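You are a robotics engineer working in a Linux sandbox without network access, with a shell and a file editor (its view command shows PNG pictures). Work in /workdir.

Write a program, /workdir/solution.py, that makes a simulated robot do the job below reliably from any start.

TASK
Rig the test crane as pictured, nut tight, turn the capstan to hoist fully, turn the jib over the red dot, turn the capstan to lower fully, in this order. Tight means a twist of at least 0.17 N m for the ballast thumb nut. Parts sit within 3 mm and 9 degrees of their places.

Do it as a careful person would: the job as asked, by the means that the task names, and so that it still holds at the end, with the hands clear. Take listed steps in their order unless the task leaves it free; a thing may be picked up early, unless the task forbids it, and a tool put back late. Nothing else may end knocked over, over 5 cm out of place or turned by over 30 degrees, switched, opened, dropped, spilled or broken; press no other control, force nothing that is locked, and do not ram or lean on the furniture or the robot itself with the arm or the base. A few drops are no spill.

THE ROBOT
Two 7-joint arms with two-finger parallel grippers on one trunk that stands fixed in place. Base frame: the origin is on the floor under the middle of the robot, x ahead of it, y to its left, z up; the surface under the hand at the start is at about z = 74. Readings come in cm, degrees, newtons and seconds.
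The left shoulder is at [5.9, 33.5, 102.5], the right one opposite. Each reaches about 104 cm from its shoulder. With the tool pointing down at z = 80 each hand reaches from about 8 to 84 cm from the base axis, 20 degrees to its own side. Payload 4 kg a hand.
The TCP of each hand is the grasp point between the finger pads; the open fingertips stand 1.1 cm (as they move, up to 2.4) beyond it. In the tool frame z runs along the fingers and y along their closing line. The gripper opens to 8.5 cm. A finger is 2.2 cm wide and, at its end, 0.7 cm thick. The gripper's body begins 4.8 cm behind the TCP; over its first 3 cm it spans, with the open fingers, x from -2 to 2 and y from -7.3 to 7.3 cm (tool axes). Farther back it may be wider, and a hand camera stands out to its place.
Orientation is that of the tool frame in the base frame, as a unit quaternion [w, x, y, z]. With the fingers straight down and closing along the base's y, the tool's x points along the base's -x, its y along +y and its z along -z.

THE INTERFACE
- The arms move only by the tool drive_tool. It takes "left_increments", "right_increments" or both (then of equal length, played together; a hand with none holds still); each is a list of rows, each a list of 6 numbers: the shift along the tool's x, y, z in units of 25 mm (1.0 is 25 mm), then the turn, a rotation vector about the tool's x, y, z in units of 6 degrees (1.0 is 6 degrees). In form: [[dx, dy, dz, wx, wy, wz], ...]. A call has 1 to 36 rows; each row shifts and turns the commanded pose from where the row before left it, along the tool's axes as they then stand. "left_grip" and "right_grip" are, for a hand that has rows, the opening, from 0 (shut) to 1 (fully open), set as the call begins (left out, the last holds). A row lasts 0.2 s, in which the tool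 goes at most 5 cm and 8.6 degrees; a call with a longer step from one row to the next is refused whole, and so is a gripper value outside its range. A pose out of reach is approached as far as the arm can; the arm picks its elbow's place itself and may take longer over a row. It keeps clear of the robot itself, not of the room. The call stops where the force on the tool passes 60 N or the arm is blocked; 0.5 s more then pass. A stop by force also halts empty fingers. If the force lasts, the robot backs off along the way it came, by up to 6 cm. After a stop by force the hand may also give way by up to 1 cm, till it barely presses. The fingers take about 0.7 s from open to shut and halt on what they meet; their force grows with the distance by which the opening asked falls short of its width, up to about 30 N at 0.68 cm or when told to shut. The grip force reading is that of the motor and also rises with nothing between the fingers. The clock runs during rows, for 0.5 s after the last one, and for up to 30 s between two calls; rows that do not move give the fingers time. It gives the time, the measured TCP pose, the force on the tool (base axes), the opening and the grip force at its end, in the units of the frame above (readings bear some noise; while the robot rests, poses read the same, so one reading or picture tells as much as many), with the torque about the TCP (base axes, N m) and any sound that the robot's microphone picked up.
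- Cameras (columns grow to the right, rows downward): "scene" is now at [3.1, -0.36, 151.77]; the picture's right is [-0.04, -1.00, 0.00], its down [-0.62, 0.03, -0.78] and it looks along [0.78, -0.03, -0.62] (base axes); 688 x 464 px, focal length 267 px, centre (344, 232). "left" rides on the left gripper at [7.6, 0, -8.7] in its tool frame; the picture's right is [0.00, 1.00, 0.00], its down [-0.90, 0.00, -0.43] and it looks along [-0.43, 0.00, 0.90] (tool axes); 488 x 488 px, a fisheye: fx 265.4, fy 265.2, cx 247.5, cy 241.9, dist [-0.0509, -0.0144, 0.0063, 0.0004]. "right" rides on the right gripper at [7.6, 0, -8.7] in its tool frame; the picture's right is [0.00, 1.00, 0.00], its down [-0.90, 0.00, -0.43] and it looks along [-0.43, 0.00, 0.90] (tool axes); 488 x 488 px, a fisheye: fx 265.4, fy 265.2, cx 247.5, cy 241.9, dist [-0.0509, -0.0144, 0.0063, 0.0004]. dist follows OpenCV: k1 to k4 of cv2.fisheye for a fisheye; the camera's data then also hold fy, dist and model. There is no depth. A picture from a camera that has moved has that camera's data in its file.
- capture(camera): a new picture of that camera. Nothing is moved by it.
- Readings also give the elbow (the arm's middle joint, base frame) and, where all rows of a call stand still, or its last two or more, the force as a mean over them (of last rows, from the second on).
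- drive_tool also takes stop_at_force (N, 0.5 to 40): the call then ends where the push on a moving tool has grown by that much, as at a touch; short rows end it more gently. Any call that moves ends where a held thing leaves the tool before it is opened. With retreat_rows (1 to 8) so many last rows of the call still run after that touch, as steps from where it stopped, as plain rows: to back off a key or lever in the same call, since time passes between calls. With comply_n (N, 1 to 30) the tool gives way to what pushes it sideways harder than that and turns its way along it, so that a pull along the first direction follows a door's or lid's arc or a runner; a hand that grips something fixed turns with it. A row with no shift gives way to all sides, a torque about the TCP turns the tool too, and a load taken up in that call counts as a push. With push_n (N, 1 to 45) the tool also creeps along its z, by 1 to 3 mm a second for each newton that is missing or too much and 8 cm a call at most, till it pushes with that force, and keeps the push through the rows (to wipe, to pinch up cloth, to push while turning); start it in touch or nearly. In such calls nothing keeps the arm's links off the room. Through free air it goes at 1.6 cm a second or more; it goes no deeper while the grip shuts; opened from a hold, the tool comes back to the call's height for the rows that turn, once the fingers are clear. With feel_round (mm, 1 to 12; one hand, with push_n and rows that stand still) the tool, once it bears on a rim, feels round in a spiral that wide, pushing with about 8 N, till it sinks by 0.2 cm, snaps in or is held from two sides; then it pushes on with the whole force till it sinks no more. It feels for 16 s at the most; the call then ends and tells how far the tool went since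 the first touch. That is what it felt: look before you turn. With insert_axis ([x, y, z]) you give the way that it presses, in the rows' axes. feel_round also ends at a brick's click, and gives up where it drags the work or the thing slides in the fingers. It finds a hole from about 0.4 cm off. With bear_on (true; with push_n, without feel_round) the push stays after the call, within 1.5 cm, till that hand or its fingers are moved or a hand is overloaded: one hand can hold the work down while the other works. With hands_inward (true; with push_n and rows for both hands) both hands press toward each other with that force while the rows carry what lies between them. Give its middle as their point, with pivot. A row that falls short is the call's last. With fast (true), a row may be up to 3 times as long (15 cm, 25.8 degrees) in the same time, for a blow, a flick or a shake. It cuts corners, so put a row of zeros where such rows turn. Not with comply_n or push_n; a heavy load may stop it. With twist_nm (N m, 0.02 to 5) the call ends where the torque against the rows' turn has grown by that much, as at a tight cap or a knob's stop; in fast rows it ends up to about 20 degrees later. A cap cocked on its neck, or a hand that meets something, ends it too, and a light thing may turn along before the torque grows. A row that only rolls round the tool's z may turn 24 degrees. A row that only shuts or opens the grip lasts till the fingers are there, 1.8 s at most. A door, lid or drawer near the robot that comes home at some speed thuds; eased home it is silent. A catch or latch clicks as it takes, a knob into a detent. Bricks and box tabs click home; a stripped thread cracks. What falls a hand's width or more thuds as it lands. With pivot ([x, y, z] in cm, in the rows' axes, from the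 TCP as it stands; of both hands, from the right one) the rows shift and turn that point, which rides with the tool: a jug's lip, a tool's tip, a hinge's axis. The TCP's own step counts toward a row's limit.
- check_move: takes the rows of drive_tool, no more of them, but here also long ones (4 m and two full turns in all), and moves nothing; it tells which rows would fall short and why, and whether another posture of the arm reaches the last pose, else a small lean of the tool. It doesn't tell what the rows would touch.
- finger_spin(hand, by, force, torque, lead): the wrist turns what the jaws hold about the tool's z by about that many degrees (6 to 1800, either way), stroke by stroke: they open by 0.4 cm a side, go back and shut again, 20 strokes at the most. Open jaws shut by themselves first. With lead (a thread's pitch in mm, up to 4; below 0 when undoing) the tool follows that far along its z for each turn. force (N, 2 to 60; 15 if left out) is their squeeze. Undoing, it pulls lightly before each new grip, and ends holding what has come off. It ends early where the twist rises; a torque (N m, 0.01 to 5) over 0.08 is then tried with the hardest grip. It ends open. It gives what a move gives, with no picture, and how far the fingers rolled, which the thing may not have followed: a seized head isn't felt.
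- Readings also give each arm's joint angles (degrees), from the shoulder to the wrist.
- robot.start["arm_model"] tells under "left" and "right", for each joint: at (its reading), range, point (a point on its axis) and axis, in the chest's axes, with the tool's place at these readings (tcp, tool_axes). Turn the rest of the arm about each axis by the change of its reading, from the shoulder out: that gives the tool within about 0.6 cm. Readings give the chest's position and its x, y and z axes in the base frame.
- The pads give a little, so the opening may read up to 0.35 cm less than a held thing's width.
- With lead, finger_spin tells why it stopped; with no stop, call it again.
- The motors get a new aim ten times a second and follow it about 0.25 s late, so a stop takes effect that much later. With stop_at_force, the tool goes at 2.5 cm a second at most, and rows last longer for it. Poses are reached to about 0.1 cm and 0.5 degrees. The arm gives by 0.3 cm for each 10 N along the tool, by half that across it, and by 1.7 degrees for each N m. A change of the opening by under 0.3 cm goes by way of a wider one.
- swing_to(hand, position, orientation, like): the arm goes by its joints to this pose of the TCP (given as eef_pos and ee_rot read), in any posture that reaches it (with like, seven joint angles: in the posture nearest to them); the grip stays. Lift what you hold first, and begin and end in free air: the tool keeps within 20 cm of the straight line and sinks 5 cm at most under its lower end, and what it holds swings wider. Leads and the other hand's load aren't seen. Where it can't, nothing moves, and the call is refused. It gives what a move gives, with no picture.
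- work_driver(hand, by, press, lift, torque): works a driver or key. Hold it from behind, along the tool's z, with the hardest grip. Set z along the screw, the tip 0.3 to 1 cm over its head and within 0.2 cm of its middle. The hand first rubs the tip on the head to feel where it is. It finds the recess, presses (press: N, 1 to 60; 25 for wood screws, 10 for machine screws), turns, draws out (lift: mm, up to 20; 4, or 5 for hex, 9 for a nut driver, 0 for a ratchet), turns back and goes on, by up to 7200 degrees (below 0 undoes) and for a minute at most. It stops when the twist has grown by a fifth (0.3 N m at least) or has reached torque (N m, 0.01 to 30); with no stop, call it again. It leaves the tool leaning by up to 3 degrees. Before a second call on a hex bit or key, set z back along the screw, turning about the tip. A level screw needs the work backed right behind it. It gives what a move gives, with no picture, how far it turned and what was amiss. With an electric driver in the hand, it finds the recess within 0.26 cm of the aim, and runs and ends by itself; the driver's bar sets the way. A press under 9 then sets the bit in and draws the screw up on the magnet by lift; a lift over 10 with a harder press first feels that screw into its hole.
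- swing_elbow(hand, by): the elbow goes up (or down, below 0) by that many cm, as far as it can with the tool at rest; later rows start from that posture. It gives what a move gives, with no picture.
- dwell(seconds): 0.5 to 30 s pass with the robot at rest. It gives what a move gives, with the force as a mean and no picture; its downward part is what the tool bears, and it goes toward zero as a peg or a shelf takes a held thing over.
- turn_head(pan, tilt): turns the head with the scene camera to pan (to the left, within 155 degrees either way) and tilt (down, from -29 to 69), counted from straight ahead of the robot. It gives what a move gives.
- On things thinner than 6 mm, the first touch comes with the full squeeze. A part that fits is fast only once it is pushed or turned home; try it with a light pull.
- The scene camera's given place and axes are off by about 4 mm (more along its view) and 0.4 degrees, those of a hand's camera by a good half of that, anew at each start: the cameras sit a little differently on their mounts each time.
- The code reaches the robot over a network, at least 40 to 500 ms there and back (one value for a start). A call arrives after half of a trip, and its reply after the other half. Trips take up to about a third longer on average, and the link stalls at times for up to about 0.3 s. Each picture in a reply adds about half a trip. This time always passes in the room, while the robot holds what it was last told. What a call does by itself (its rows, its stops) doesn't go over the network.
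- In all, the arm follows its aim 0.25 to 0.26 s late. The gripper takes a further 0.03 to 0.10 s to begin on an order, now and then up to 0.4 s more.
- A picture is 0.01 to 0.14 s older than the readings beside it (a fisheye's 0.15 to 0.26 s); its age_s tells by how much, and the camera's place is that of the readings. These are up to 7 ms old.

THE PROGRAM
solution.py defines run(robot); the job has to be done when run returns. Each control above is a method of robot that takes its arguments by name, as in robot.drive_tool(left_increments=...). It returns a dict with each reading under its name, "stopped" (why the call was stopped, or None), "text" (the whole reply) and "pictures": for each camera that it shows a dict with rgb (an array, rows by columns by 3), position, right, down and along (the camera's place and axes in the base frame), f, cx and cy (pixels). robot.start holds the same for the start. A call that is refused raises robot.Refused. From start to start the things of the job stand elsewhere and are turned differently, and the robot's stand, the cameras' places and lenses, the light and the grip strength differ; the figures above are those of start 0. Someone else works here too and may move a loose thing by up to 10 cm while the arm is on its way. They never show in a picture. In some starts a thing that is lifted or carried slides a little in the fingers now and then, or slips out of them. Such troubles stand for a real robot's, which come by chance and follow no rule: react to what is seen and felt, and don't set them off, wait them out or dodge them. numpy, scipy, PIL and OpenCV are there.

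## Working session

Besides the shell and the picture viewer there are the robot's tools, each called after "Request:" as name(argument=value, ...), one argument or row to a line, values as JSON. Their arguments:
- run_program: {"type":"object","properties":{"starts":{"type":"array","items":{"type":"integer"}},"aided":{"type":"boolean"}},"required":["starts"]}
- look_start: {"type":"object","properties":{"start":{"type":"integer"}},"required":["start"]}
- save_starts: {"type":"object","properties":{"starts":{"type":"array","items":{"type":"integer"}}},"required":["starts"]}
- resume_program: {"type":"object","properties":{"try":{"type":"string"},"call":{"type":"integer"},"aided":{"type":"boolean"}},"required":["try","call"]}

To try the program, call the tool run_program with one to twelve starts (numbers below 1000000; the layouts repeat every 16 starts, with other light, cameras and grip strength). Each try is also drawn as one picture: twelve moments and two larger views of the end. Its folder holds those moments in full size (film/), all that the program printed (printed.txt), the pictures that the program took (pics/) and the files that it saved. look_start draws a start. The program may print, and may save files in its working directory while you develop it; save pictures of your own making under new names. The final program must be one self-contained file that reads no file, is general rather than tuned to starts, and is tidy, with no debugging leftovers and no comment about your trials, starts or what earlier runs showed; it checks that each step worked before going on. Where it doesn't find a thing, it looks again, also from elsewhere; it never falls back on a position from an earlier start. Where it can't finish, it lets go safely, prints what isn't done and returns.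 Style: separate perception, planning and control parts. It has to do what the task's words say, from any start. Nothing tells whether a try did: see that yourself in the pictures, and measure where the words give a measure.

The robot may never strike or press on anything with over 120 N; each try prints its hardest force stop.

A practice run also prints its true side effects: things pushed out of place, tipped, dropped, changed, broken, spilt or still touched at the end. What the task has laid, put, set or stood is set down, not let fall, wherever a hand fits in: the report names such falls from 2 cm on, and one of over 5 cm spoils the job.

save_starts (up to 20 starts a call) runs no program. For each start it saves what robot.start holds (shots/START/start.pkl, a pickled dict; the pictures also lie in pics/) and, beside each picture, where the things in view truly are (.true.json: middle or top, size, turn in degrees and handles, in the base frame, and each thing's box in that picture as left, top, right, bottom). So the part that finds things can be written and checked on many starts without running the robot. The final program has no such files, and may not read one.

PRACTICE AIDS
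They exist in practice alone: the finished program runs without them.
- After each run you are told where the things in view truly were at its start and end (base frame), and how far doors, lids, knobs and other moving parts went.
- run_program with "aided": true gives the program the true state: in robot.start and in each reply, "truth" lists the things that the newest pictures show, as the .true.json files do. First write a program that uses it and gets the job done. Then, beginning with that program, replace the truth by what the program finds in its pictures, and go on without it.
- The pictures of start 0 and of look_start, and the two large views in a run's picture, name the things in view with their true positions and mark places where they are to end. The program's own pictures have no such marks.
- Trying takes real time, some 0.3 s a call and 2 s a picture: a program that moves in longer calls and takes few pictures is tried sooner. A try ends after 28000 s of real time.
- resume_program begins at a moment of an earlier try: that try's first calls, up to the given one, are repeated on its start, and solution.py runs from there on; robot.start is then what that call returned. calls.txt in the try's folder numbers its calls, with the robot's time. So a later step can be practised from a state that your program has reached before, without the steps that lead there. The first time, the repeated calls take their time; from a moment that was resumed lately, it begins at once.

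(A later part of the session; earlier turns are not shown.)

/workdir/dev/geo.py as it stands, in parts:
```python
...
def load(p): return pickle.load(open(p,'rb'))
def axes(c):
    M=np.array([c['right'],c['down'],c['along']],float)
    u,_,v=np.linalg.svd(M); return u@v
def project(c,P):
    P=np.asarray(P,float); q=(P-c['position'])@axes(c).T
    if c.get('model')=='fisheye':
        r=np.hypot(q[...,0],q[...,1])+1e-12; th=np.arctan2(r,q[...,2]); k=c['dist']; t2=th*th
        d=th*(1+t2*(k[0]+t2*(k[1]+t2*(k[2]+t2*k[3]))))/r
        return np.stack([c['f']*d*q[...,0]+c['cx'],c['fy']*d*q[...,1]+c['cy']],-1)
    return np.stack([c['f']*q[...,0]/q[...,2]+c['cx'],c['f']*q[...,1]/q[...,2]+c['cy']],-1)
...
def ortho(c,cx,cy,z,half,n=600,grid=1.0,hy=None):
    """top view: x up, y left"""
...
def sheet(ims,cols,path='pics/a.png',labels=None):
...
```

```bash
cd /workdir; cut -c1-420 runs/005_start0/printed.txt | head -120
```

```text
go right [ 44  -8 100] err [ 0.06  0.14 -0.08] [-0.23 -0.11  0.  ] F [0.4, 0.1, -0.2] w 8.5 t 1.6 pics [] dt 2.5
a [44.06 -7.86 99.92] [-0.23 -0.11  0.  ] [4.0, 29.4, -46.5, 86.1, 21.9, 73.9, 127.0] [0.4, 0.1, -0.2] 1.6
{'stopped': None, 'text': 'every row is in reach', 'every row is in reach': '', 'pictures': {}}
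{'stopped': None, 'text': 'every row is in reach', 'every row is in reach': '', 'pictures': {}}
go right [44 -8 80] err [ 0.   -0.03  0.06] [-0.08 -0.08 -0.  ] F [0.3, -0.6, -0.2] w 8.5 t 5.3 pics [] dt 4.5
b [44.   -8.03 80.06] [ -0.    -0.13 -90.  ] [22.8, 39.4, -15.6, 103.1, 15.6, 39.5, 42.9] [0.3, -0.6, -0.2] 5.3
zero [44.   -8.02 80.13] [  0.13  -0.13 -89.84] [22.8, 39.3, -15.6, 103.2, 15.6, 39.5, 43.0] [-0.8, -0.1, -0.1] 6.2
zero [44.   -8.02 80.12] [  0.13  -0.13 -89.84] [22.8, 39.3, -15.6, 103.2, 15.6, 39.5, 43.0] [0.4, -0.5, 0.4] 7.0
zero [44.   -8.02 80.12] [  0.13  -0.13 -89.84] [22.8, 39.3, -15.6, 103.2, 15.6, 39.5, 43.0] [0.1, -0.6, 0.0] 7.9
dx 0.02 [43.89 -8.01 80.12] [  0.13  -0.13 -89.84] [22.9, 39.2, -15.6, 103.4, 15.7, 39.4, 42.9] [-0.7, -0.2, -0.4] 8.8
dx 0.02 [43.9  -8.01 80.14] [  0.13  -0.13 -89.84] [22.8, 39.2, -15.6, 103.4, 15.6, 39.4, 42.9] [-0.1, 1.1, -0.4] 9.7
dx 0.02 [43.9  -8.01 80.13] [  0.13  -0.13 -89.84] [22.8, 39.2, -15.6, 103.4, 15.6, 39.4, 42.9] [0.1, -0.1, 0.1] 10.5
dx 0.02 [43.9  -8.01 80.13] [  0.13  -0.13 -89.84] [22.8, 39.2, -15.6, 103.4, 15.6, 39.4, 42.9] [0.1, -0.7, -0.1] 11.4
dx -0.02 [43.9  -8.01 80.13] [  0.13  -0.13 -89.84] [22.8, 39.2, -15.6, 103.4, 15.6, 39.4, 42.9] [0.3, -1.1, 0.4] 12.3
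dx -0.02 [43.9  -8.01 80.13] [  0.13  -0.13 -89.84] [22.8, 39.2, -15.6, 103.4, 15.6, 39.4, 42.9] [0.6, -0.6, 0.0] 13.2
dx -0.02 [43.9  -8.01 80.13] [  0.13  -0.13 -89.84] [22.8, 39.2, -15.6, 103.4, 15.6, 39.4, 42.9] [-0.1, -0.4, -0.3] 14.1
dx -0.02 [43.9  -8.01 80.13] [  0.13  -0.13 -89.84] [22.8, 39.2, -15.6, 103.4, 15.6, 39.4, 42.9] [-0.2, 0.9, 0.1] 14.9
dx 0.05 [43.91 -7.92 80.12] [  0.13  -0.13 -89.84] [23.0, 39.2, -15.6, 103.2, 15.6, 39.5, 42.8] [0.1, 0.2, -0.2] 15.8
dx 0.05 [43.91 -7.93 80.11] [  0.13  -0.13 -89.84] [23.0, 39.2, -15.6, 103.3, 15.6, 39.5, 42.8] [-0.2, -0.1, 0.1] 16.7
dx -0.05 [43.91 -7.93 80.11] [  0.13  -0.13 -89.84] [23.0, 39.2, -15.6, 103.3, 15.6, 39.5, 42.8] [0.0, -0.6, -0.7] 17.6
dx -0.05 [43.89 -8.03 80.11] [  0.13  -0.13 -89.84] [22.8, 39.2, -15.6, 103.4, 15.6, 39.4, 42.9] [0.3, -0.6, -0.1] 18.4
dx 0.1 [43.9  -7.9  80.15] [  0.13  -0.13 -89.84] [23.0, 39.2, -15.6, 103.2, 15.6, 39.5, 42.8] [0.3, 0.9, -0.2] 19.3
dx 0.1 [43.9  -7.91 80.14] [  0.13  -0.13 -89.84] [23.0, 39.2, -15.6, 103.2, 15.6, 39.5, 42.8] [-0.6, -0.4, -0.8] 20.2
dx -0.1 [43.9  -8.03 80.12] [  0.13  -0.13 -89.84] [22.8, 39.2, -15.6, 103.4, 15.7, 39.4, 42.9] [0.5, 0.2, 0.1] 21.0
dx -0.1 [44.03 -8.13 80.15] [  0.13  -0.13 -89.84] [22.6, 39.2, -15.7, 103.3, 15.7, 39.5, 43.1] [0.2, -0.2, -0.3] 21.9
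dx 0.5 [43.92 -7.66 80.13] [  0.13  -0.13 -89.84] [23.3, 39.4, -15.6, 102.9, 15.6, 39.7, 42.6] [-0.1, -0.2, 0.3] 22.8
dx -0.5 [43.9  -8.11 80.12] [  0.13  -0.13 -89.84] [22.7, 39.1, -15.7, 103.5, 15.7, 39.4, 43.0] [-1.2, 0.0, 0.6] 23.7
dy 0.05 [44.04 -8.14 80.14] [  0.13  -0.13 -89.84] [22.6, 39.2, -15.7, 103.2, 15.7, 39.5, 43.1] [0.2, 0.0, 0.5] 24.6
dy 0.05 [44.03 -8.14 80.12] [  0.13  -0.13 -89.84] [22.6, 39.2, -15.7, 103.2, 15.7, 39.5, 43.1] [0.5, -0.4, -0.7] 25.5
dy -0.05 [44.03 -8.14 80.13] [  0.13  -0.13 -89.84] [22.6, 39.2, -15.7, 103.2, 15.7, 39.5, 43.1] [0.3, -0.5, -0.5] 26.3
dy -0.05 [43.93 -8.12 80.02] [  0.13  -0.13 -89.84] [22.7, 39.3, -15.6, 103.5, 15.7, 39.3, 43.0] [-0.5, -0.2, 0.6] 27.2
dy 0.2 [44.14 -8.05 80.07] [  0.13  -0.13 -89.84] [22.6, 39.4, -15.7, 103.0, 15.7, 39.6, 43.1] [0.7, -0.1, 0.0] 28.1
dy -0.2 [43.9  -8.06 80.18] [  0.13  -0.13 -89.84] [22.8, 39.1, -15.7, 103.4, 15.7, 39.4, 42.9] [-0.2, -0.2, -0.5] 29.0
dz 1 [44.   -7.99 79.14] [  0.38   0.25 -89.84] [22.7, 40.3, -15.5, 103.7, 15.9, 37.9, 42.9] [-0.1, 0.8, -0.4] 29.8
dz 1 [43.82 -8.03 78.1 ] [  0.38   0.25 -89.84] [23.0, 41.4, -15.1, 104.2, 16.3, 36.4, 42.5] [-0.1, 0.4, -0.2] 30.7
dz -1 [43.9  -8.06 79.04] [  0.51   0.25 -89.84] [22.6, 40.3, -15.6, 104.0, 16.0, 37.6, 42.8] [-1.2, 0.2, 0.2] 31.6
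dz -1 [43.85 -8.05 80.02] [  0.38   0.38 -89.84] [22.3, 39.3, -16.1, 103.6, 15.6, 39.1, 43.2] [-0.1, -0.3, 0.4] 32.5
go right [44.  -8.  77.5] err [-0.04 -0.02 -0.06] [-0.16 -0.    0.16] F [0.2, 0.8, 0.2] w 8.5 t 34.0 pics [] dt 2.1
STOPPED stopped in row 12 (right hand): the force on the tool changed by as much as was asked; the commanded pose now lies on the row's line, as far along as the tool got
touch 1 w=8.5 [44.04 -8.08 75.07] [ -0.13  -0.13 -89.92] [24.2, 44.9, -13.5, 104.4, 17.8, 32.8, 41.2] [0.1, 0.2, 0.2] 37.3
dwell [44.04 -8.08 75.07] [ -0.13  -0.13 -89.92] [24.2, 44.9, -13.5, 104.4, 17.8, 32.8, 41.2] [-0.6, -0.4, -0.4] 38.4
go right [44.  -8.  77.5] err [0.   0.09 0.11] [-0.08  0.08 -0.16] F [0.3, 0.0, -0.2] w 5.92 t 39.9 pics [] dt 2.1
STOPPED stopped in row 8 (right hand): the force on the tool changed by as much as was asked; the commanded pose now lies on the row's line, as far along as the tool got
touch 0.7 w=5.92 [44.03 -8.   75.91] [ -0.13  -0.   -90.16] [24.0, 44.1, -14.0, 104.0, 17.5, 34.2, 41.0] [-1.0, -0.4, 0.9] 42.5
dwell [44.04 -8.   75.91] [ -0.13  -0.   -90.16] [24.0, 44.1, -14.0, 104.0, 17.5, 34.2, 41.1] [0.7, 0.0, 1.6] 43.7
go right [44.  -8.  77.5] err [ 0.03  0.   -0.01] [-0.08  0.08 -0.16] F [-0.2, -0.1, -0.3] w 3.4 t 45.4 pics [] dt 2.4
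STOPPED stopped in row 7 (right hand): the force on the tool changed by as much as was asked; the commanded pose now lies on the row's line, as far along as the tool got
touch 0.4 w=3.4 [43.96 -7.98 76.32] [ -0.13  -0.   -90.16] [23.9, 43.6, -14.2, 104.0, 17.4, 34.7, 41.0] [-0.5, -0.1, 0.1] 47.7
dwell [43.98 -7.98 76.32] [ -0.13  -0.   -90.16] [23.9, 43.6, -14.2, 104.0, 17.4, 34.7, 41.0] [-0.1, -1.4, -0.6] 48.9
go right [44.  -8.  77.5] err [-0.12  0.1  -0.03] [-0.08 -0.08  0.32] F [0.4, -0.2, -0.6] w 0.0 t 50.4 pics [] dt 2.3
STOPPED stopped in row 6 (right hand): the force on the tool changed by as much as was asked; the commanded pose now lies on the row's line, as far along as the tool got
touch 0 w=0 [43.99 -7.91 76.39] [  0.    -0.13 -89.68] [23.8, 43.5, -14.4, 104.0, 17.6, 34.7, 41.3] [-0.5, -1.2, 0.2] 52.6
dwell [44.   -7.9  76.39] [  0.    -0.13 -89.68] [23.8, 43.5, -14.4, 104.0, 17.6, 34.7, 41.3] [0.9, 0.1, -0.3] 53.8
clock: 53.8
left_eef_pos: [48.3, 24.9, 101.65]
left_ee_rot: [0.0, 0.0, 1.0, 0.0]
left_contact_force: [0.0, 1.1, 0.2]
left_mean force: [0.02, -0.27, 0.15]
left_wrist_torque: [-0.01, 0.0, 0.0]
left_gripper_width: 8.54
left_gripper_force: 0.1
left_joint angles: [-7.4, 20.4, -25.3, 89.2, 9.0, 72.4, 160.7]
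left_elbow: [20.25, 35.36, 142.09]
right_eef_pos: [44.0, -7.9, 76.39]
right_ee_rot: [0.001, 0.705, 0.709, 0.0]
right_contact_force: [0.9, 0.1, -0.3]
right_mean force: [0.05, 0.24, 0.23]
right_wrist_torque: [0.02, 0.01, -0.01]
right_gripper_width: 0.0
right_gripper_force: 22.8
right_joint angles: [23.8, 43.5, -14.4, 104.0, 17.6, 34.7, 41.3]
right_elbow: [32.5, -22.03, 133.03]
chest position: [0.02, -0.01, 102.48]
chest axes: [[1.0, 0.0, 0.0], [0.0, 1.0, 0.0], [0.0, 0.0, 1.0]]
head pan, tilt: [-2.3, 38.4]
go right [44 -8 97] err [-0.04 -0.31  0.08] [ 0.41  0.08 -0.  ] F [0.1, 0.2, 0.7] w 8.53 t 56.0 pics [] dt 3.7
go right [ 58.14 -12.    92.17] err [ 0.05  0.   -0.04] [-0.11  0.   -0.34] F [0.7, 0.0, 0.3] w 8.53 t 59.7 pics [] dt 5.1
r0 [ 58.19 -12.    92.13] [-0.11  0.   -0.34] [2.6, 46.0, -39.5, 70.6, 28.7, 73.0, 138.2] [0.7, 0.0, 0.3] 59.7
go right [ 58.68 -10.68  92.17] err [-0.05  0.05  0.04] [-0.32  0.13 -0.03] F [-0.8, -0.1, -0.5] w 8.53 t 62.4 pics [] dt 3.6
r1 [ 58.63 -10.63  92.21] [ -0.35   0.   -45.03] [9.0, 44.7, -28.7, 68.1, 20.9, 72.4, 98.0] [-0.8, -0.1, -0.5] 62.4
go right [ 62.5  -10.14  92.17] err [ 0.03  0.1  -0.05] [ 0.24 -0.08  0.32] F [0.1, 0.4, -0.1] w 8.53 t 65.1 pics [] dt 3.6
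r2 [ 62.53 -10.04  92.12] [  0.25   0.13 -89.68] [14.3, 48.1, -17.9, 58.1, 13.5, 75.5, 60.5] [0.1, 0.4, -0.1] 65.1
go right [62.5  -7.29 87.65] err [-0.05 -0.08  0.14] [ 0.24 -0.08 -0.16] F [-0.4, -0.2, 0.0] w 8.53 t 66.8 pics [] dt 2.2
r3 [62.45 -7.37 87.79] [  0.25   0.13 -90.16] [16.9, 51.6, -17.2, 59.1, 14.1, 71.0, 57.5] [-0.4, -0.2, 0.0] 66.8
go right [ 62.5  -15.29  87.65] err [0.22 0.04 0.01] [-0.24 -0.08 -0.  ] F [0.1, -1.1, 0.5] w 8.53 t 68.8 pics [] dt 2.6
r4 [ 62.72 -15.25  87.66] [ -0.13  -0.25 -90.  ] [9.1, 48.3, -17.5, 66.5, 14.4, 67.3, 63.3] [0.1, -1.1, 0.5] 68.8
go right [ 62.5  -14.07  92.13] err [ 0.   -0.01  0.03] [ 0.04  0.   -0.  ] F [-0.3, 0.0, -0.1] w 8.53 t 70.7 pics [] dt 2.5
r5 [ 62.5  -14.08  92.16] [ 15.73  15.73 -89.  ] [-6.1, 45.6, -29.0, 70.3, 1.1, 62.8, 75.4] [-0.3, 0.0, -0.1] 70.7
go right [ 65.32 -10.68  92.17] err [-0.13  0.01 -0.16] [ 0.21  0.09 -0.23] F [-0.1, -0.2, 0.7] w 8.53 t 73.7 pics [] dt 4.0
r6 [ 65.19 -10.67  92.01] [  -0.      0.29 -135.23] [17.6, 50.8, -7.3, 50.9, 5.5, 78.6, 21.5] [-0.1, -0.2, 0.7] 73.7
go right [ 66.86 -12.    92.17] err [-0.01 -0.06  0.  ] [-0.34  0.23  0.23] F [-0.2, -1.0, -0.5] w 8.53 t 76.4 pics [] dt 3.4
r7 [ 66.85 -12.06  92.17] [  -0.36   -0.54 -179.77] [19.8, 52.6, 2.2, 46.4, -1.5, 81.3, -18.0] [-0.2, -1.0, -0.5] 76.4
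go right [ 67.71 -18.    87.65] err [-0.16 -0.04  0.02] [ 0.11 -0.34 -0.11] F [-0.2, -0.2, 0.1] w 8.53 t 78.4 pics [] dt 1.5
r8 [ 67.55 -18.04  87.67] [ -0.54  -0.18 179.88] [14.3, 52.0, 1.8, 56.0, -1.6, 71.5, -12.7] [-0.2, -0.2, 0.1] 78.4
go right [ 60.43 -10.    92.13] err [ 0.   -0.12  0.01] [ 0.15  0.19 -0.21] F [0.6, 0.8, -0.3] w 8.53 t 80.5 pics [] dt 3.0
r9 [ 60.43 -10.12  92.14] [-30.92  -0.18 177.09] [32.5, 32.8, 8.2, 89.1, 6.5, 40.7, -30.8] [0.6, 0.8, -0.3] 80.5
go right [62.5  -8.14 92.17] err [ 0.1   0.21 -0.01] [ 0.   -0.32  0.49] F [0.0, -0.7, 0.2] w 8.53 t 84.6 pics [] dt 6.2
r10 [62.6  -7.93 92.16] [  0.25  -0.25 -89.51] [15.6, 49.7, -20.2, 55.4, 15.8, 77.0, 57.9] [0.0, -0.7, 0.2] 84.6
go right [56.56 -6.56 89.06] err [ 0.07  0.12 -0.01] [ 0.05  0.07 -0.2 ] F [0.1, 0.7, 0.3] w 8.53 t 87.6 pics [] dt 4.0
r11 [56.63 -6.44 89.05] [ -9.84 -23.6  -44.47] [30.9, 43.5, -17.6, 79.5, 41.5, 64.9, 70.5] [0.1, 0.7, 0.3] 87.6
go right [ 57.   -14.    90.36] err [ 0.   -0.13  0.06] [-0.11 -0.11 -0.11] F [0.3, 0.4, 0.2] w 8.53 t 90.5 pics [] dt 3.6
r12 [ 57.   -14.13  90.42] [-0.11 -0.11 -0.11] [-1.1, 45.1, -41.0, 76.9, 30.1, 68.7, 137.7] [0.3, 0.4, 0.2] 90.5
go right [ 57.72 -19.    86.75] err [ 0.02 -0.09 -0.06] [-0.11  0.34 -0.11] F [0.7, -0.6, 0.0] w 8.53 t 92.5 pics [] dt 1.3
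r13 [ 57.74 -19.09  86.69] [-0.11  0.34 -0.11] [-6.6, 47.1, -40.1, 81.2, 31.8, 63.6, 141.1] [0.7, -0.6, 0.0] 92.5
go right [ 51.81 -16.    89.09] err [-0.13  0.06  0.03] [-0.03 -0.17  0.11] F [0.0, 0.2, 0.5] w 8.53 t 95.5 pics [] dt 3.8
r14 [ 51.68 -15.94  89.12] [  0.   -35.17   0.12] [28.0, 23.0, -4.2, 125.7, 89.6, 19.1, 64.4] [0.0, 0.2, 0.5] 95.5
```

```bash
cd /workdir; python3 -c "
import sys;sys.path.insert(0,'dev')
from geo import *
L=lambda n:load(f'runs/005_start0/{n}.pkl')
sheet([L(n)['rgb'] for n in ['r2','r4','r5','r7','r8','r13','grip0.4','grip0']],4)
sheet([ortho(L(n),62.5,-14.5,80.7,7.5,600,hy=10.5) for n in ['r5','r7','r0','r14']],2,'pics/b.png')
"
```

```text
(no output)
```

View /workdir/pics/a.png

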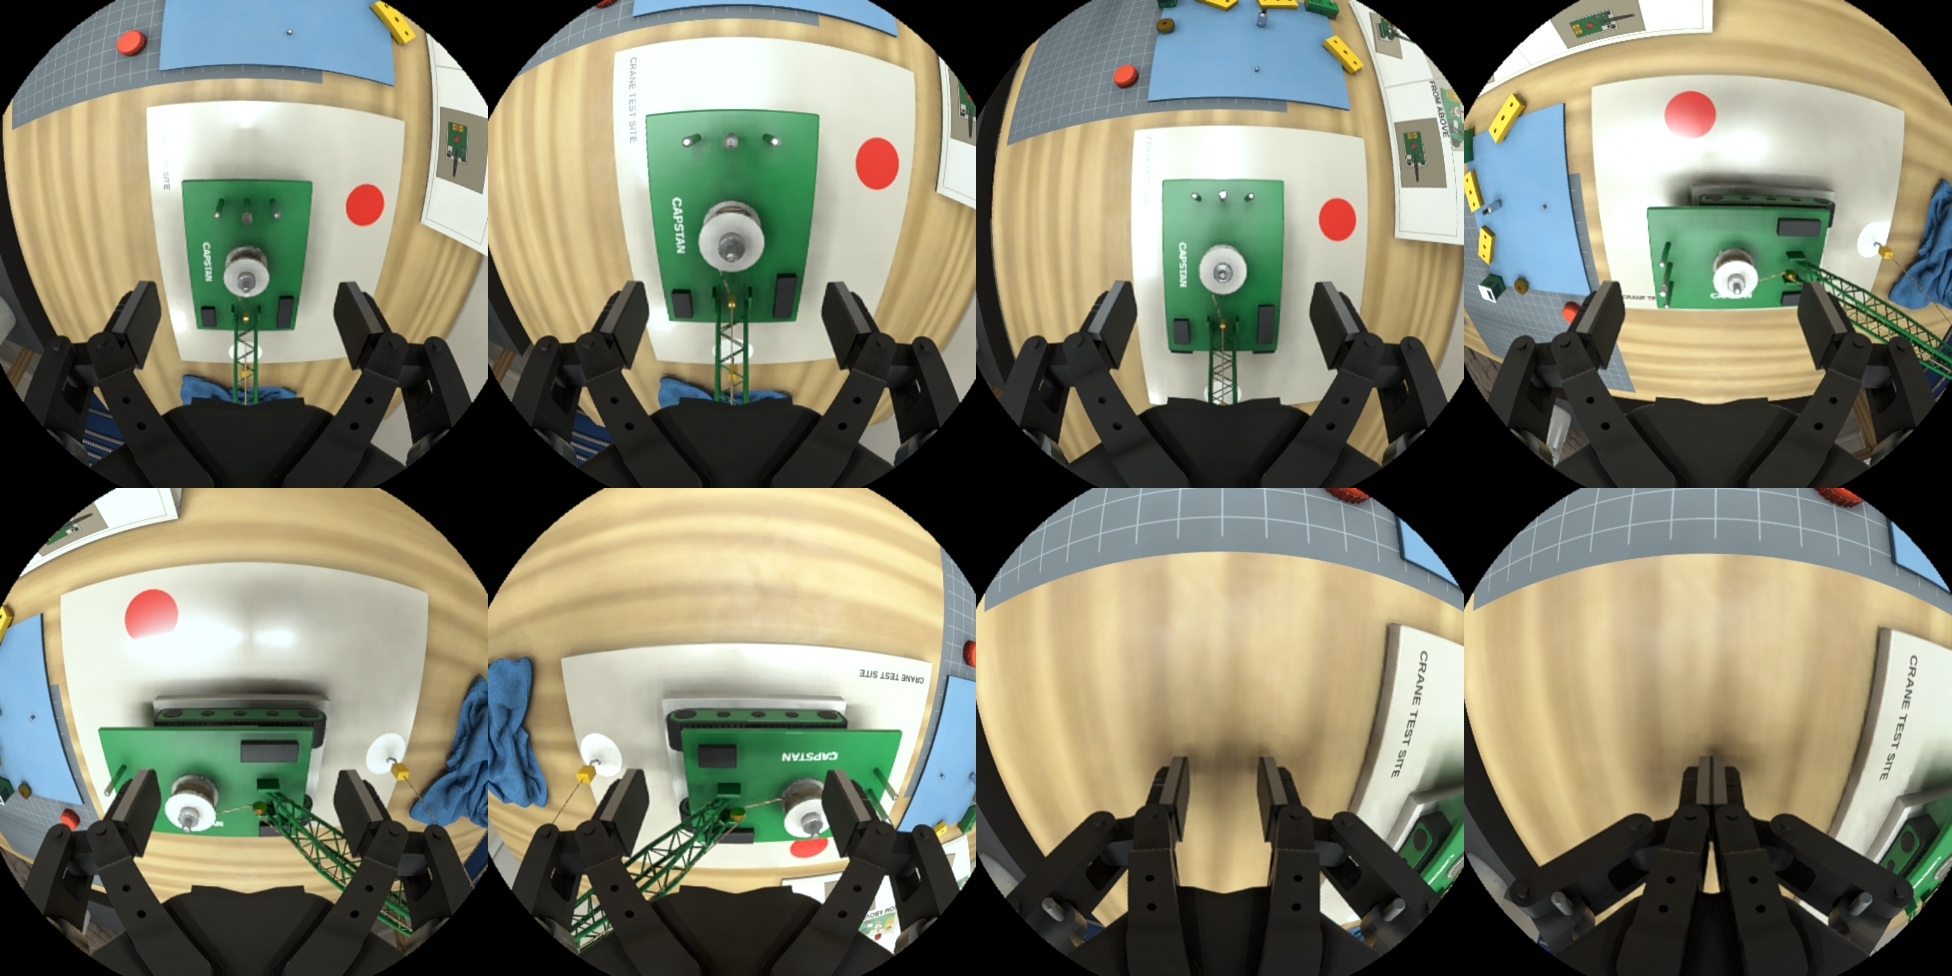

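View /workdir/pics/b.png

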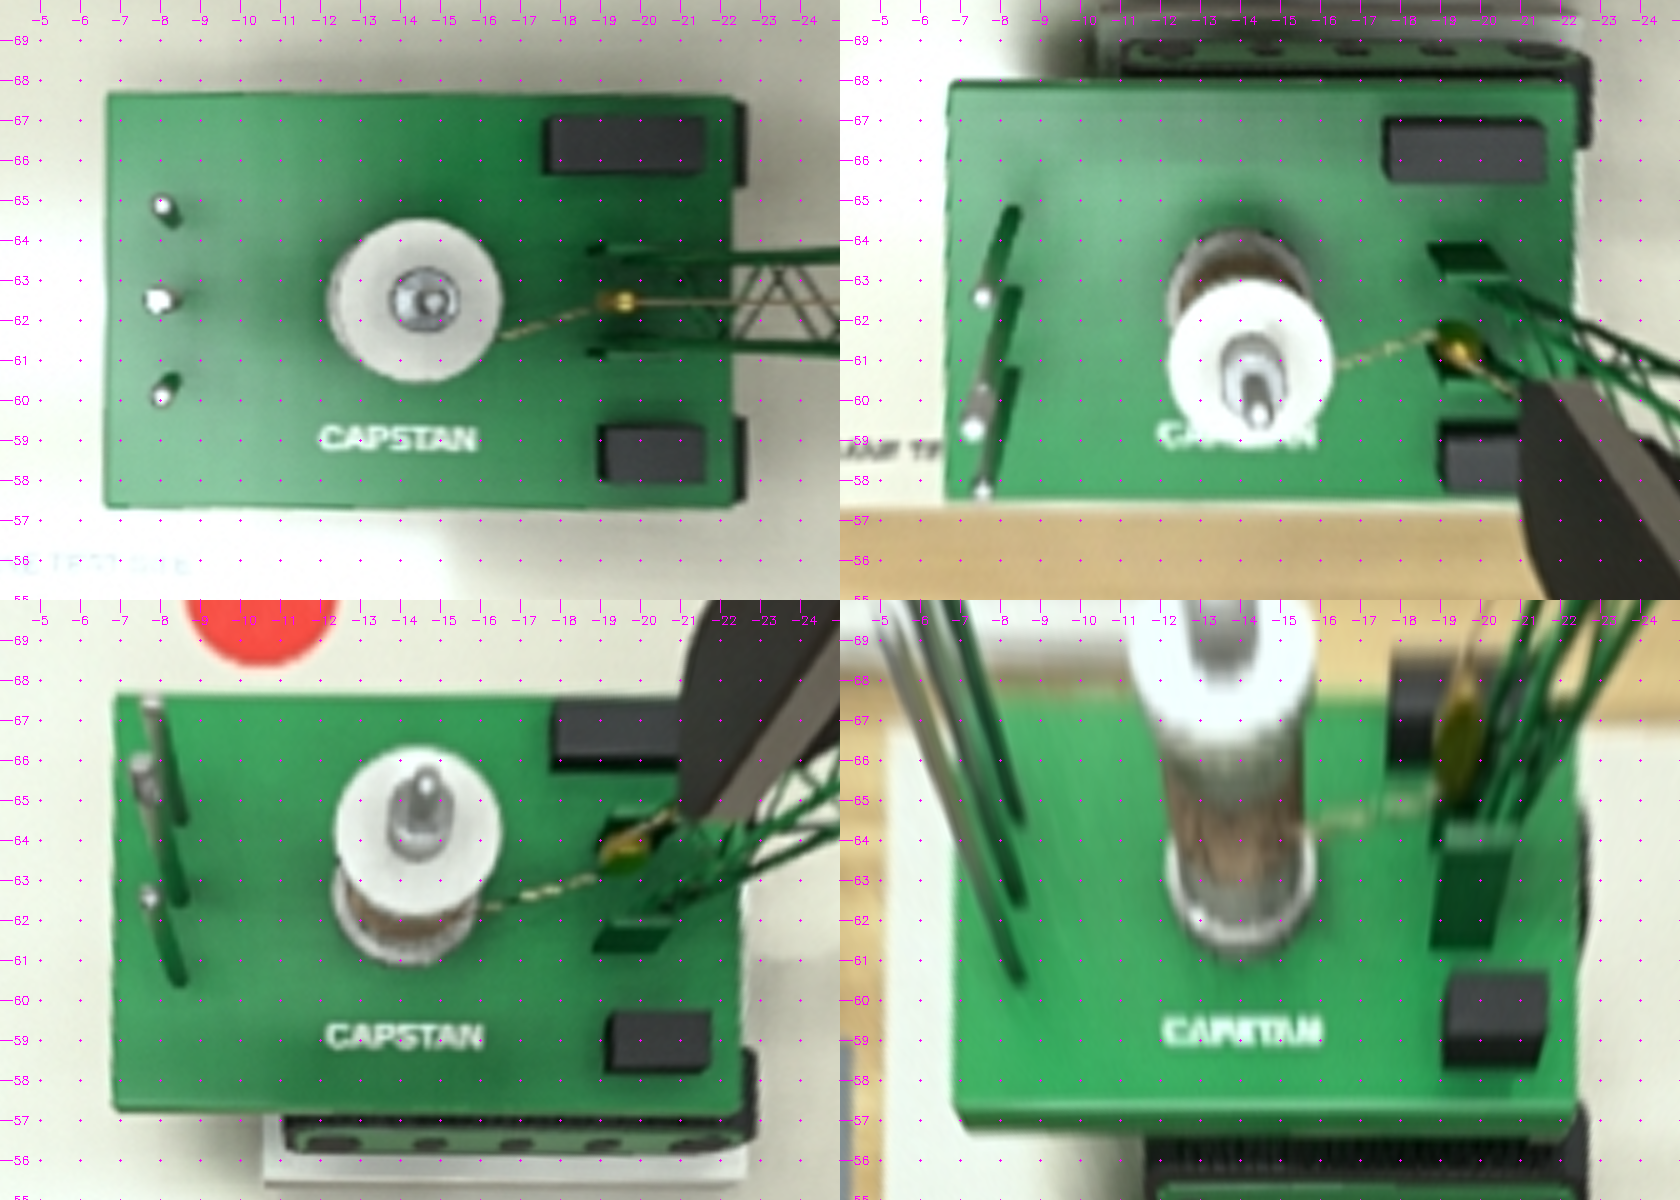

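```bash
mkdir -p /workdir/src; cd /workdir; cat > src/a_geometry.py <<'E'
import itertools
from dataclasses import dataclass, field

import cv2
import numpy as np
from scipy import ndimage
from scipy.spatial.transform import Rotation

# =============================================================================
# Geometry. Lengths are in cm, angles in degrees, poses are 4 x 4 matrices.
# =============================================================================

X, Y, Z = np.eye(3)


def unit(v):
    v = np.asarray(v, float)
    return v / (np.linalg.norm(v, axis=-1, keepdims=True) + 1e-12)


def wrap(angle, period=360.0):
    return (angle + period / 2) % period - period / 2


def turn(rotvec):
    return Rotation.from_rotvec(np.asarray(rotvec, float), degrees=True).as_matrix()


def rotvec_of(rotation):
    return Rotation.from_matrix(rotation[:3, :3]).as_rotvec(degrees=True)


def angle_between(a, b):
    return float(np.degrees(np.arccos(np.clip(unit(a) @ unit(b), -1, 1))))


def turn_onto(a, b):
    """The shortest turn that takes direction a to direction b."""
    axis = np.cross(a, b)
    if np.linalg.norm(axis) < 1e-9:
        axis = np.cross(a, X if abs(unit(a)[0]) < 0.9 else Y)
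    return turn(unit(axis) * angle_between(a, b))


def pose(position=(0, 0, 0), rotation=None):
    result = np.eye(4)
    result[:3, 3] = position
    if rotation is not None:
        result[:3, :3] = rotation
    return result


def inverse(frame):
    return pose(-frame[:3, :3].T @ frame[:3, 3], frame[:3, :3].T)


def apply(frame, points):
    return np.asarray(points, float) @ frame[:3, :3].T + frame[:3, 3]


def nudged(frame, change):
    """The frame shifted by change[:3] and turned about its origin by change[3:]."""
    return pose(frame[:3, 3] + change[:3], turn(change[3:]) @ frame[:3, :3])


def shifted(frame, offset):
    return pose(frame[:3, 3] + offset, frame[:3, :3])


def difference(frame, reference):
    """The change that nudges the reference into the frame."""
    return np.r_[frame[:3, 3] - reference[:3, 3], rotvec_of(frame[:3, :3] @ reference[:3, :3].T)]


def heading(vector):
    return float(np.degrees(np.arctan2(vector[1], vector[0])))


def steps(low, high, spacing):
    """Middles of equal pieces, each about as long as the spacing."""
    count = max(1, round(abs(high - low) / spacing))
    return low + (np.arange(count) + 0.5) * (high - low) / count


E
cat > src/b_shapes.py <<'E'
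# =============================================================================
# Shapes of the things: solids, their outlines and their coloured surfaces.
# =============================================================================


@dataclass
class Box:
    low: tuple
    high: tuple
    colour: str = ""
    outlined: bool = True

    def blocks(self, origin, offsets):
        """Where along origin + t * offset each ray enters the box (inf if never)."""
        with np.errstate(divide="ignore", invalid="ignore"):
            a = (np.array(self.low) - origin) / offsets
            b = (np.array(self.high) - origin) / offsets
        enter, leave = np.minimum(a, b).max(-1), np.maximum(a, b).min(-1)
        return np.where((enter < leave) & (leave > 0), enter, np.inf)

    def edges(self, eye, spacing):
        """Rows of point, tangent and the normals of the two faces that meet there."""
        bounds, rows = np.array([self.low, self.high], float), []
        for axis, i, j in itertools.product(range(3), range(2), range(2)):
            a, b = (axis + 1) % 3, (axis + 2) % 3
            along = steps(bounds[0, axis] + 0.1, bounds[1, axis] - 0.1, spacing)
            row = np.zeros((len(along), 4, 3))
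            row[:, 0, axis], row[:, 0, a], row[:, 0, b] = along, bounds[i, a], bounds[j, b]
            row[:, 1, axis], row[:, 2, a], row[:, 3, b] = 1, 2 * i - 1, 2 * j - 1
            rows.append(row)
        return np.concatenate(rows)

    def surface(self, spacing):
        """Rows of point and normal."""
        bounds, rows = np.array([self.low, self.high], float), []
        for axis, side in itertools.product(range(3), range(2)):
            a, b = (axis + 1) % 3, (axis + 2) % 3
            u, v = np.meshgrid(steps(*bounds[:, a], spacing), steps(*bounds[:, b], spacing))
            row = np.zeros((u.size, 2, 3))
            row[:, 0, a], row[:, 0, b], row[:, 0, axis] = u.ravel(), v.ravel(), bounds[side, axis]
            row[:, 1, axis] = 2 * side - 1
            rows.append(row)
        return np.concatenate(rows)

    def corners(self):
        return np.array(list(itertools.product(*zip(self.low, self.high))), float)

    def contains(self, points, margin=0.0):
        return ((points > np.array(self.low) - margin) & (points < np.array(self.high) + margin)).all(-1)


@dataclass
class Cylinder:
    """An upright cylinder."""
    x: float
    y: float
    bottom: float
    top: float
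    radius: float
    colour: str = ""
    outlined: bool = True

    def ring(self, count):
        angles = np.arange(count) * 2 * np.pi / count
        return np.stack([np.cos(angles), np.sin(angles), 0 * angles], -1)

    def blocks(self, origin, offsets):
        start, flat = origin[:2] - (self.x, self.y), offsets[:, :2]
        a, b = (flat ** 2).sum(-1) + 1e-12, flat @ start
        square = b * b - a * (start @ start - self.radius ** 2)
        root = np.sqrt(np.maximum(square, 0))
        with np.errstate(divide="ignore", invalid="ignore"):
            low, high = (self.bottom - origin[2]) / offsets[:, 2], (self.top - origin[2]) / offsets[:, 2]
        enter = np.maximum((-b - root) / a, np.minimum(low, high))
        leave = np.minimum((-b + root) / a, np.maximum(low, high))
        return np.where((square > 0) & (enter < leave) & (leave > 0), enter, np.inf)

    def edges(self, eye, spacing):
        out, rows = self.ring(max(10, round(6.3 * self.radius / spacing))), []
        for z, normal in ((self.bottom, -Z), (self.top, Z)):
            points = (self.x, self.y, z) + self.radius * out
            rows.append(np.stack([points, np.cross(Z, out), out, 0 * out + normal], 1))
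        toward = eye - (self.x, self.y, 0)
        half = np.degrees(np.arccos(min(1.0, self.radius / (np.hypot(*toward[:2]) + 1e-9))))
        heights = steps(self.bottom + 0.05, self.top - 0.05, spacing)[:, None] * Z
        for side in (-1, 1):
            out = turn(Z * (heading(toward) + side * half))[:, 0]
            lean = 0.05 * side * np.cross(Z, out)
            points = (self.x, self.y, 0) + self.radius * out + heights
            rows.append(np.stack(np.broadcast_arrays(points, Z, out + lean, out - lean), 1))
        return np.concatenate(rows)

    def surface(self, spacing):
        out, rows = self.ring(max(6, round(6.3 * self.radius / spacing))), []
        for z in steps(self.bottom, self.top, spacing):
            rows.append(np.stack([(self.x, self.y, z) + self.radius * out, out], 1))
        for radius in steps(0, self.radius, spacing):
            out = self.ring(max(3, round(6.3 * radius / spacing)))
            for z, normal in ((self.bottom, -Z), (self.top, Z)):
                rows.append(np.stack([(self.x, self.y, z) + radius * out, 0 * out + normal], 1))
        return np.concatenate(rows)

    def corners(self):
        rim = self.radius * self.ring(24)
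        return np.concatenate([rim + (self.x, self.y, z) for z in (self.bottom, self.top)])

    def contains(self, points, margin=0.0):
        radial = np.hypot(points[..., 0] - self.x, points[..., 1] - self.y)
        return ((radial < self.radius + margin) & (points[..., 2] > self.bottom - margin)
                & (points[..., 2] < self.top + margin))


E
cat > dev/cal_core.py <<'E'
exec(open('/workdir/src/a_geometry.py').read()); exec(open('/workdir/src/b_shapes.py').read())
import sys; sys.path.insert(0,'/workdir/dev')
import geo, pickle
from scipy.optimize import least_squares
def cam_frame(c):
    return pose(c['position'],geo.axes(c).T)
def proj(c,F,P):
    d=dict(c); d['position']=F[:3,3]; d['right'],d['down'],d['along']=F[:3,:3].T
    return geo.project(d,P)
def tip(w): return min(2.39,1.07+np.sqrt(5.715**2-(w/2-.49)**2)-4.304)
def finger_boxes(w):
    t=tip(w);B=[Box((-4,-9,-14),(2.6,9,-4.4))]
    for s in(-1,1):
        for x,y0,y1,z0,z1 in[(1.2,-.05,.9,-4,.08),(1.2,0,1.7,-4,-1.6),(1.9,-.3,3.2,-8,-3.3)]:
            ys=sorted([s*(w/2+y0),s*(w/2+y1)]); B.append(Box((-x,ys[0],t+z0),(x,ys[1],t+z1)))
    return B
NOM=pose((7.6,0,-8.7),np.array([[0,1,0],[-.9026,0,-.4304],[-.4304,0,.9026]]).T)
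def find_edges(img,uv,n,R):
    s=np.arange(-R-1,R+1.01,.5); t=np.stack([-n[:,1],n[:,0]],-1)
    prof=0
    for o in(-1,0,1):
        q=(uv+o*t)[:,None]+s[None,:,None]*n[:,None]
        prof=prof+cv2.remap(img,q[...,0].astype('f4'),q[...,1].astype('f4'),cv2.INTER_CUBIC)/3
    g=np.linalg.norm(ndimage.gaussian_filter1d(prof,1.0,axis=1,order=1,mode='nearest'),axis=-1)*2
    peak=(g[:,1:-1]>=g[:,:-2])&(g[:,1:-1]>g[:,2:])
    sc=np.where(peak,g[:,1:-1]*np.exp(-.5*(s[1:-1]/R)**2*2),0)
    i=sc.argmax(1)+1;k=np.arange(len(i));a,b,c=g[k,i-1],g[k,i],g[k,i+1]
    return s[i]+.5*.5*(a-c)/(a-2*b+c-1e-9),np.where(sc.max(1)>0,b,0)
def calibrate(views,build,x0,free,sig,frames,ranges=(6,4,3,2,2),spacing=.25,gamma=1.0,width=8.5,show=None,verbose=True,sel=None,zoom=None):
    """x: dict of params; mount corr m0..m5; frames(x,i)-> model pose for view i; build(x)->solids"""
    x=dict(x0)
    imgs=[(v['rgb'].astype('f4')/255)**gamma for v in views]
    def camF(x,v):
        m=np.array([x['m%d'%i] for i in range(6)]); return cam_frame(v)@pose(m[:3],turn(m[3:]))
    for R in ranges:
        obs=[]; ref=build(x)
        def rows_of(x,i):
            v=views[i];F=camF(x,v);M=frames(x,i);eye=apply(inverse(M),F[:3,3]);S=build(x);out=[]
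            for s,s0 in zip(S,ref):
                if not s.outlined: continue
                if isinstance(s,Box):
                    r=s0.edges(eye,spacing); lo0,hi0,lo,hi=map(np.array,(s0.low,s0.high,s.low,s.high))
                    r[:,0]=lo+(r[:,0]-lo0)/(hi0-lo0+1e-12)*(hi-lo)
                else:
                    r=s0.edges(eye,spacing)
                    r[:,0,:2]=(r[:,0,:2]-(s0.x,s0.y))*s.radius/s0.radius+(s.x,s.y)
                    r[:,0,2]=s.bottom+(r[:,0,2]-s0.bottom)/(s0.top-s0.bottom+1e-12)*(s.top-s.bottom)
                out.append(r)
            return np.concatenate(out),F,M,eye,S
        for i,v in enumerate(views):
            r,F,M,eye,S=rows_of(x,i);P=r[:,0];d=unit(eye-P)
            f1,f2=(r[:,2]*d).sum(1),(r[:,3]*d).sum(1)
            ok=(np.maximum(f1,f2)>0)&((np.minimum(f1,f2)<0)|(np.minimum(f1,f2)>.25))
            Q=P+.03*(r[:,2]+r[:,3])
            for s in S: ok&=s.blocks(eye,Q-eye)>1
            T=F@inverse(NOM);W=apply(M,P);Pt=apply(inverse(T),W);e=NOM[:3,3]
            for b in finger_boxes(v.get('width',width)): ok&=b.blocks(e,Pt-e)>1
            if sel: ok&=sel(r,f1,f2,x)
            uv=proj(v,F,W);t=unit(proj(v,F,apply(M,P+.01*r[:,1]))-uv);n=np.stack([-t[:,1],t[:,0]],-1)
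            ok&=(np.hypot(*(uv-244).T)<255)&(uv>4).all(1)&(uv<483).all(1)
            if not ok.any(): obs.append((np.zeros(0,int),uv[:0],n[:0],np.zeros(0)));continue
            off,g=find_edges(imgs[i],uv[ok],n[ok],R);good=g>.02
            idx=np.where(ok)[0][good]
            obs.append((idx,uv[idx]+off[good,None]*n[idx],n[idx],np.minimum(g[good]/.1,1)))
        def res(p):
            y=dict(x);y.update(zip(free,p));out=[]
            for i,v in enumerate(views):
                r,F,M,eye,S=rows_of(y,i);idx,q,n,w=obs[i]
                out.append(((proj(v,F,apply(M,r[idx,0]))-q)*n).sum(1)*w)
            return out,y
        p=np.array([x[k] for k in free]);p0=np.array([x0[k] for k in free]);sg=np.array([sig.get(k,.3) for k in free])
        r0=np.concatenate(res(p)[0]);J=np.stack([(np.concatenate(res(p+1e-3*e)[0])-r0)/1e-3 for e in np.eye(len(p))],1)
        dp=np.zeros(len(p))
        for it in range(15):
            r=r0+J@dp;w=1/(1+(r/(R/6))**2)/.5**2
            H=J.T@(J*w[:,None])+np.diag(1/sg**2);dp=np.linalg.solve(H,-J.T@(w*r0)-(p-p0)/sg**2)
        out,x=res(p+dp)
    sd=np.sqrt(np.diag(np.linalg.inv(H)))
    if verbose:
        print('median res per view',[round(float(np.median(abs(o))),2) if len(o) else None for o in out])
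        print({k:round(float(x[k]),3) for k in free})
    if show:
        ims=[]
        for i in show:
            v=views[i];r,F,M,eye,S=rows_of(x,i);idx,q,n,w=obs[i];uv=proj(v,F,apply(M,r[idx,0]))
            c=(uv.min(0)+uv.max(0))/2;h=(uv.max(0)-uv.min(0)).max()/2+8;N=zoom or 640;k=N/2/h
            A=np.array([[k,0,N/2-k*c[0]],[0,k,N/2-k*c[1]]]);im=cv2.warpAffine(v['rgb'],A,(N,N),flags=cv2.INTER_CUBIC)
            for a in uv: cv2.circle(im,tuple(int(t) for t in np.round((a*k+A[:,2])*8)),10,(255,0,255),-1,cv2.LINE_AA,3)
            ims.append(im)
        geo.sheet(ims,3 if not zoom else 1920//zoom)
    return x
E
cat > dev/cal_crane.py <<'E'
exec(open('/workdir/dev/cal_core.py').read())
views=[geo.load(f'runs/005_start0/r{n}.pkl') for n in range(15)]
x0=dict(px=62.5,py=-17.5,pz=80.7,yaw=-90,u0=-10.7,u1=4.9,hw=5.1,th=.4,hu0=.2,hu1=4.1,hv0=3.1,hv1=4.5,hh=.6,cu0=1.6,cu1=4.1,cv0=-4.5,cv1=-3.1,ch=.6,
 ku=-3.4,kv=0,kr=1.8,kz=2.5,kz0=2.25,cr=.7,cz=3.1,sr=.3,sz=4.0,pu=-9,pv=2,pr=.22,ph=3.4,tr=.28,tz=4.6,**{'m%d'%i:0 for i in range(6)})
def build(x):
    g=lambda s:[x[k] for k in s.split()]
    return [Box((x['u0'],-x['hw'],-x['th']),(x['u1'],x['hw'],0)),Box(g('hu0 hv0')+[0],g('hu1 hv1 hh')),Box(g('cu0 cv0')+[0],g('cu1 cv1 ch')),
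     Cylinder(*g('ku kv kz0 kz kr')),Cylinder(x['ku'],0,0,2.2,1.85,outlined=False),Cylinder(*g('ku kv kz cz cr')),Cylinder(*g('ku kv cz sz sr')),
     Cylinder(x['pu'],x['pv'],0,x['ph'],x['pr']),Cylinder(x['pu'],-x['pv'],0,x['ph'],x['pr']),Cylinder(x['pu'],0,0,x['tz'],x['tr']),
     Box((1,-1.4,0),(4,1.4,3),outlined=False),Box((3,-1.3,2),(6,1.3,6),outlined=False),Box((5,-1.3,4),(9,1.3,10),outlined=False)]
fr=lambda x,i:pose((x['px'],x['py'],x['pz']),turn(Z*x['yaw']))
sig={'m3':.5,'m4':.5,'m5':.5,'yaw':1}
x=calibrate(views,build,x0,['m%d'%i for i in range(6)]+['px','py','pz','yaw'],sig,fr,ranges=(6,4,3))
free=[k for k in x0 if k not in('ku','kv')]
for gm in (1.0,2.2):
  x1=calibrate(views,build,x,free,sig,fr,ranges=(4,3,2,2),show=[4,8,11,13,14,3],gamma=gm)
import glob
for s in range(16):
    st=geo.load(f'shots/{s}/start.pkl')
    o=[]
    for h in('left','right'):
        q=st[h+'_ee_rot'];T=pose(st[h+'_eef_pos'],Rotation.from_quat(q[1:]+q[:1]).as_matrix());c=st['pictures'][h]
        o+=[np.round(difference(inverse(T)@cam_frame(c),NOM),2),c['f'],c['fy'],c['cx'],c['cy'],c['dist']]
    if s<5: print(*o)
E
time python3 dev/cal_crane.py
```

```text
median res per view [0.65, 0.54, 0.4, 0.31, 0.51, 0.47, 0.42, 0.56, 0.61, 0.52, 0.38, 0.49, 0.56, 0.78, 0.5]
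{'m0': -0.085, 'm1': -0.027, 'm2': 0.367, 'm3': -0.259, 'm4': 0.4, 'm5': -0.063, 'px': 62.548, 'py': -17.463, 'pz': 80.674, 'yaw': -90.163}
median res per view [0.22, 0.17, 0.21, 0.13, 0.2, 0.26, 0.22, 0.33, 0.24, 0.29, 0.22, 0.23, 0.27, 0.26, 0.21]
{'px': 62.56, 'py': -17.416, 'pz': 80.697, 'yaw': -90.078, 'u0': -10.644, 'u1': 4.947, 'hw': 5.16, 'th': 0.46, 'hu0': 0.097, 'hu1': 4.262, 'hv0': 3.102, 'hv1': 4.47, 'hh': 0.757, 'cu0': 1.49, 'cu1': 4.317, 'cv0': -4.367, 'cv1': -3.004, 'ch': 0.742, 'kr': 1.799, 'kz': 2.57, 'kz0': 2.552, 'cr': 0.681, 'cz': 3.32, 'sr': 0.26, 'sz': 4.138, 'pu': -8.978, 'pv': 1.99, 'pr': 0.231, 'ph': 3.489, 'tr': 0.264, 'tz': 4.386, 'm0': -0.075, 'm1': -0.05, 'm2': 0.228, 'm3': -0.348, 'm4': 0.36, 'm5': -0.161}
median res per view [0.26, 0.16, 0.16, 0.13, 0.18, 0.28, 0.19, 0.27, 0.2, 0.23, 0.21, 0.18, 0.23, 0.2, 0.23]
{'px': 62.562, 'py': -17.413, 'pz': 80.714, 'yaw': -90.077, 'u0': -10.666, 'u1': 4.955, 'hw': 5.169, 'th': 0.45, 'hu0': 0.077, 'hu1': 4.278, 'hv0': 3.111, 'hv1': 4.48, 'hh': 0.762, 'cu0': 1.474, 'cu1': 4.491, 'cv0': -4.696, 'cv1': -3.021, 'ch': 0.768, 'kr': 1.777, 'kz': 2.543, 'kz0': 2.53, 'cr': 0.693, 'cz': 3.283, 'sr': 0.263, 'sz': 4.127, 'pu': -8.978, 'pv': 1.989, 'pr': 0.243, 'ph': 3.485, 'tr': 0.269, 'tz': 4.347, 'm0': -0.069, 'm1': -0.05, 'm2': 0.225, 'm3': -0.324, 'm4': 0.354, 'm5': -0.132}
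[-0.1   0.12 -0.12  0.05  0.01  0.01] 265.4 265.2 247.5 241.9 [-0.0509 -0.0144  0.0063  0.0004] [-0.12  0.12 -0.06  0.05  0.01  0.04] 265.4 265.2 247.5 241.9 [-0.0509 -0.0144  0.0063  0.0004]
[-0.16 -0.01 -0.1   0.07  0.01 -0.04] 265.4 265.2 247.5 241.9 [-0.0509 -0.0144  0.0063  0.0004] [-0.16 -0.01 -0.05  0.04 -0.01 -0.02] 265.4 265.2 247.5 241.9 [-0.0509 -0.0144  0.0063  0.0004]
[-0.12  0.02 -0.07 -0.04  0.05 -0.01] 265.4 265.2 247.5 241.9 [-0.0509 -0.0144  0.0063  0.0004] [-0.12  0.01 -0.05 -0.05  0.03 -0.03] 265.4 265.2 247.5 241.9 [-0.0509 -0.0144  0.0063  0.0004]
[-0.06 -0.08 -0.09  0.06  0.1  -0.08] 265.4 265.2 247.5 241.9 [-0.0509 -0.0144  0.0063  0.0004] [-0.07 -0.09 -0.06  0.03  0.15 -0.04] 265.4 265.2 247.5 241.9 [-0.0509 -0.0144  0.0063  0.0004]
[ 0.1  -0.09 -0.07  0.03  0.07 -0.04] 265.4 265.2 247.5 241.9 [-0.0509 -0.0144  0.0063  0.0004] [ 0.09 -0.06 -0.07  0.04  0.04 -0.04] 265.4 265.2 247.5 241.9 [-0.0509 -0.0144  0.0063  0.0004]
real	0m42.879s
user	0m42.137s
sys	0m0.657s
```

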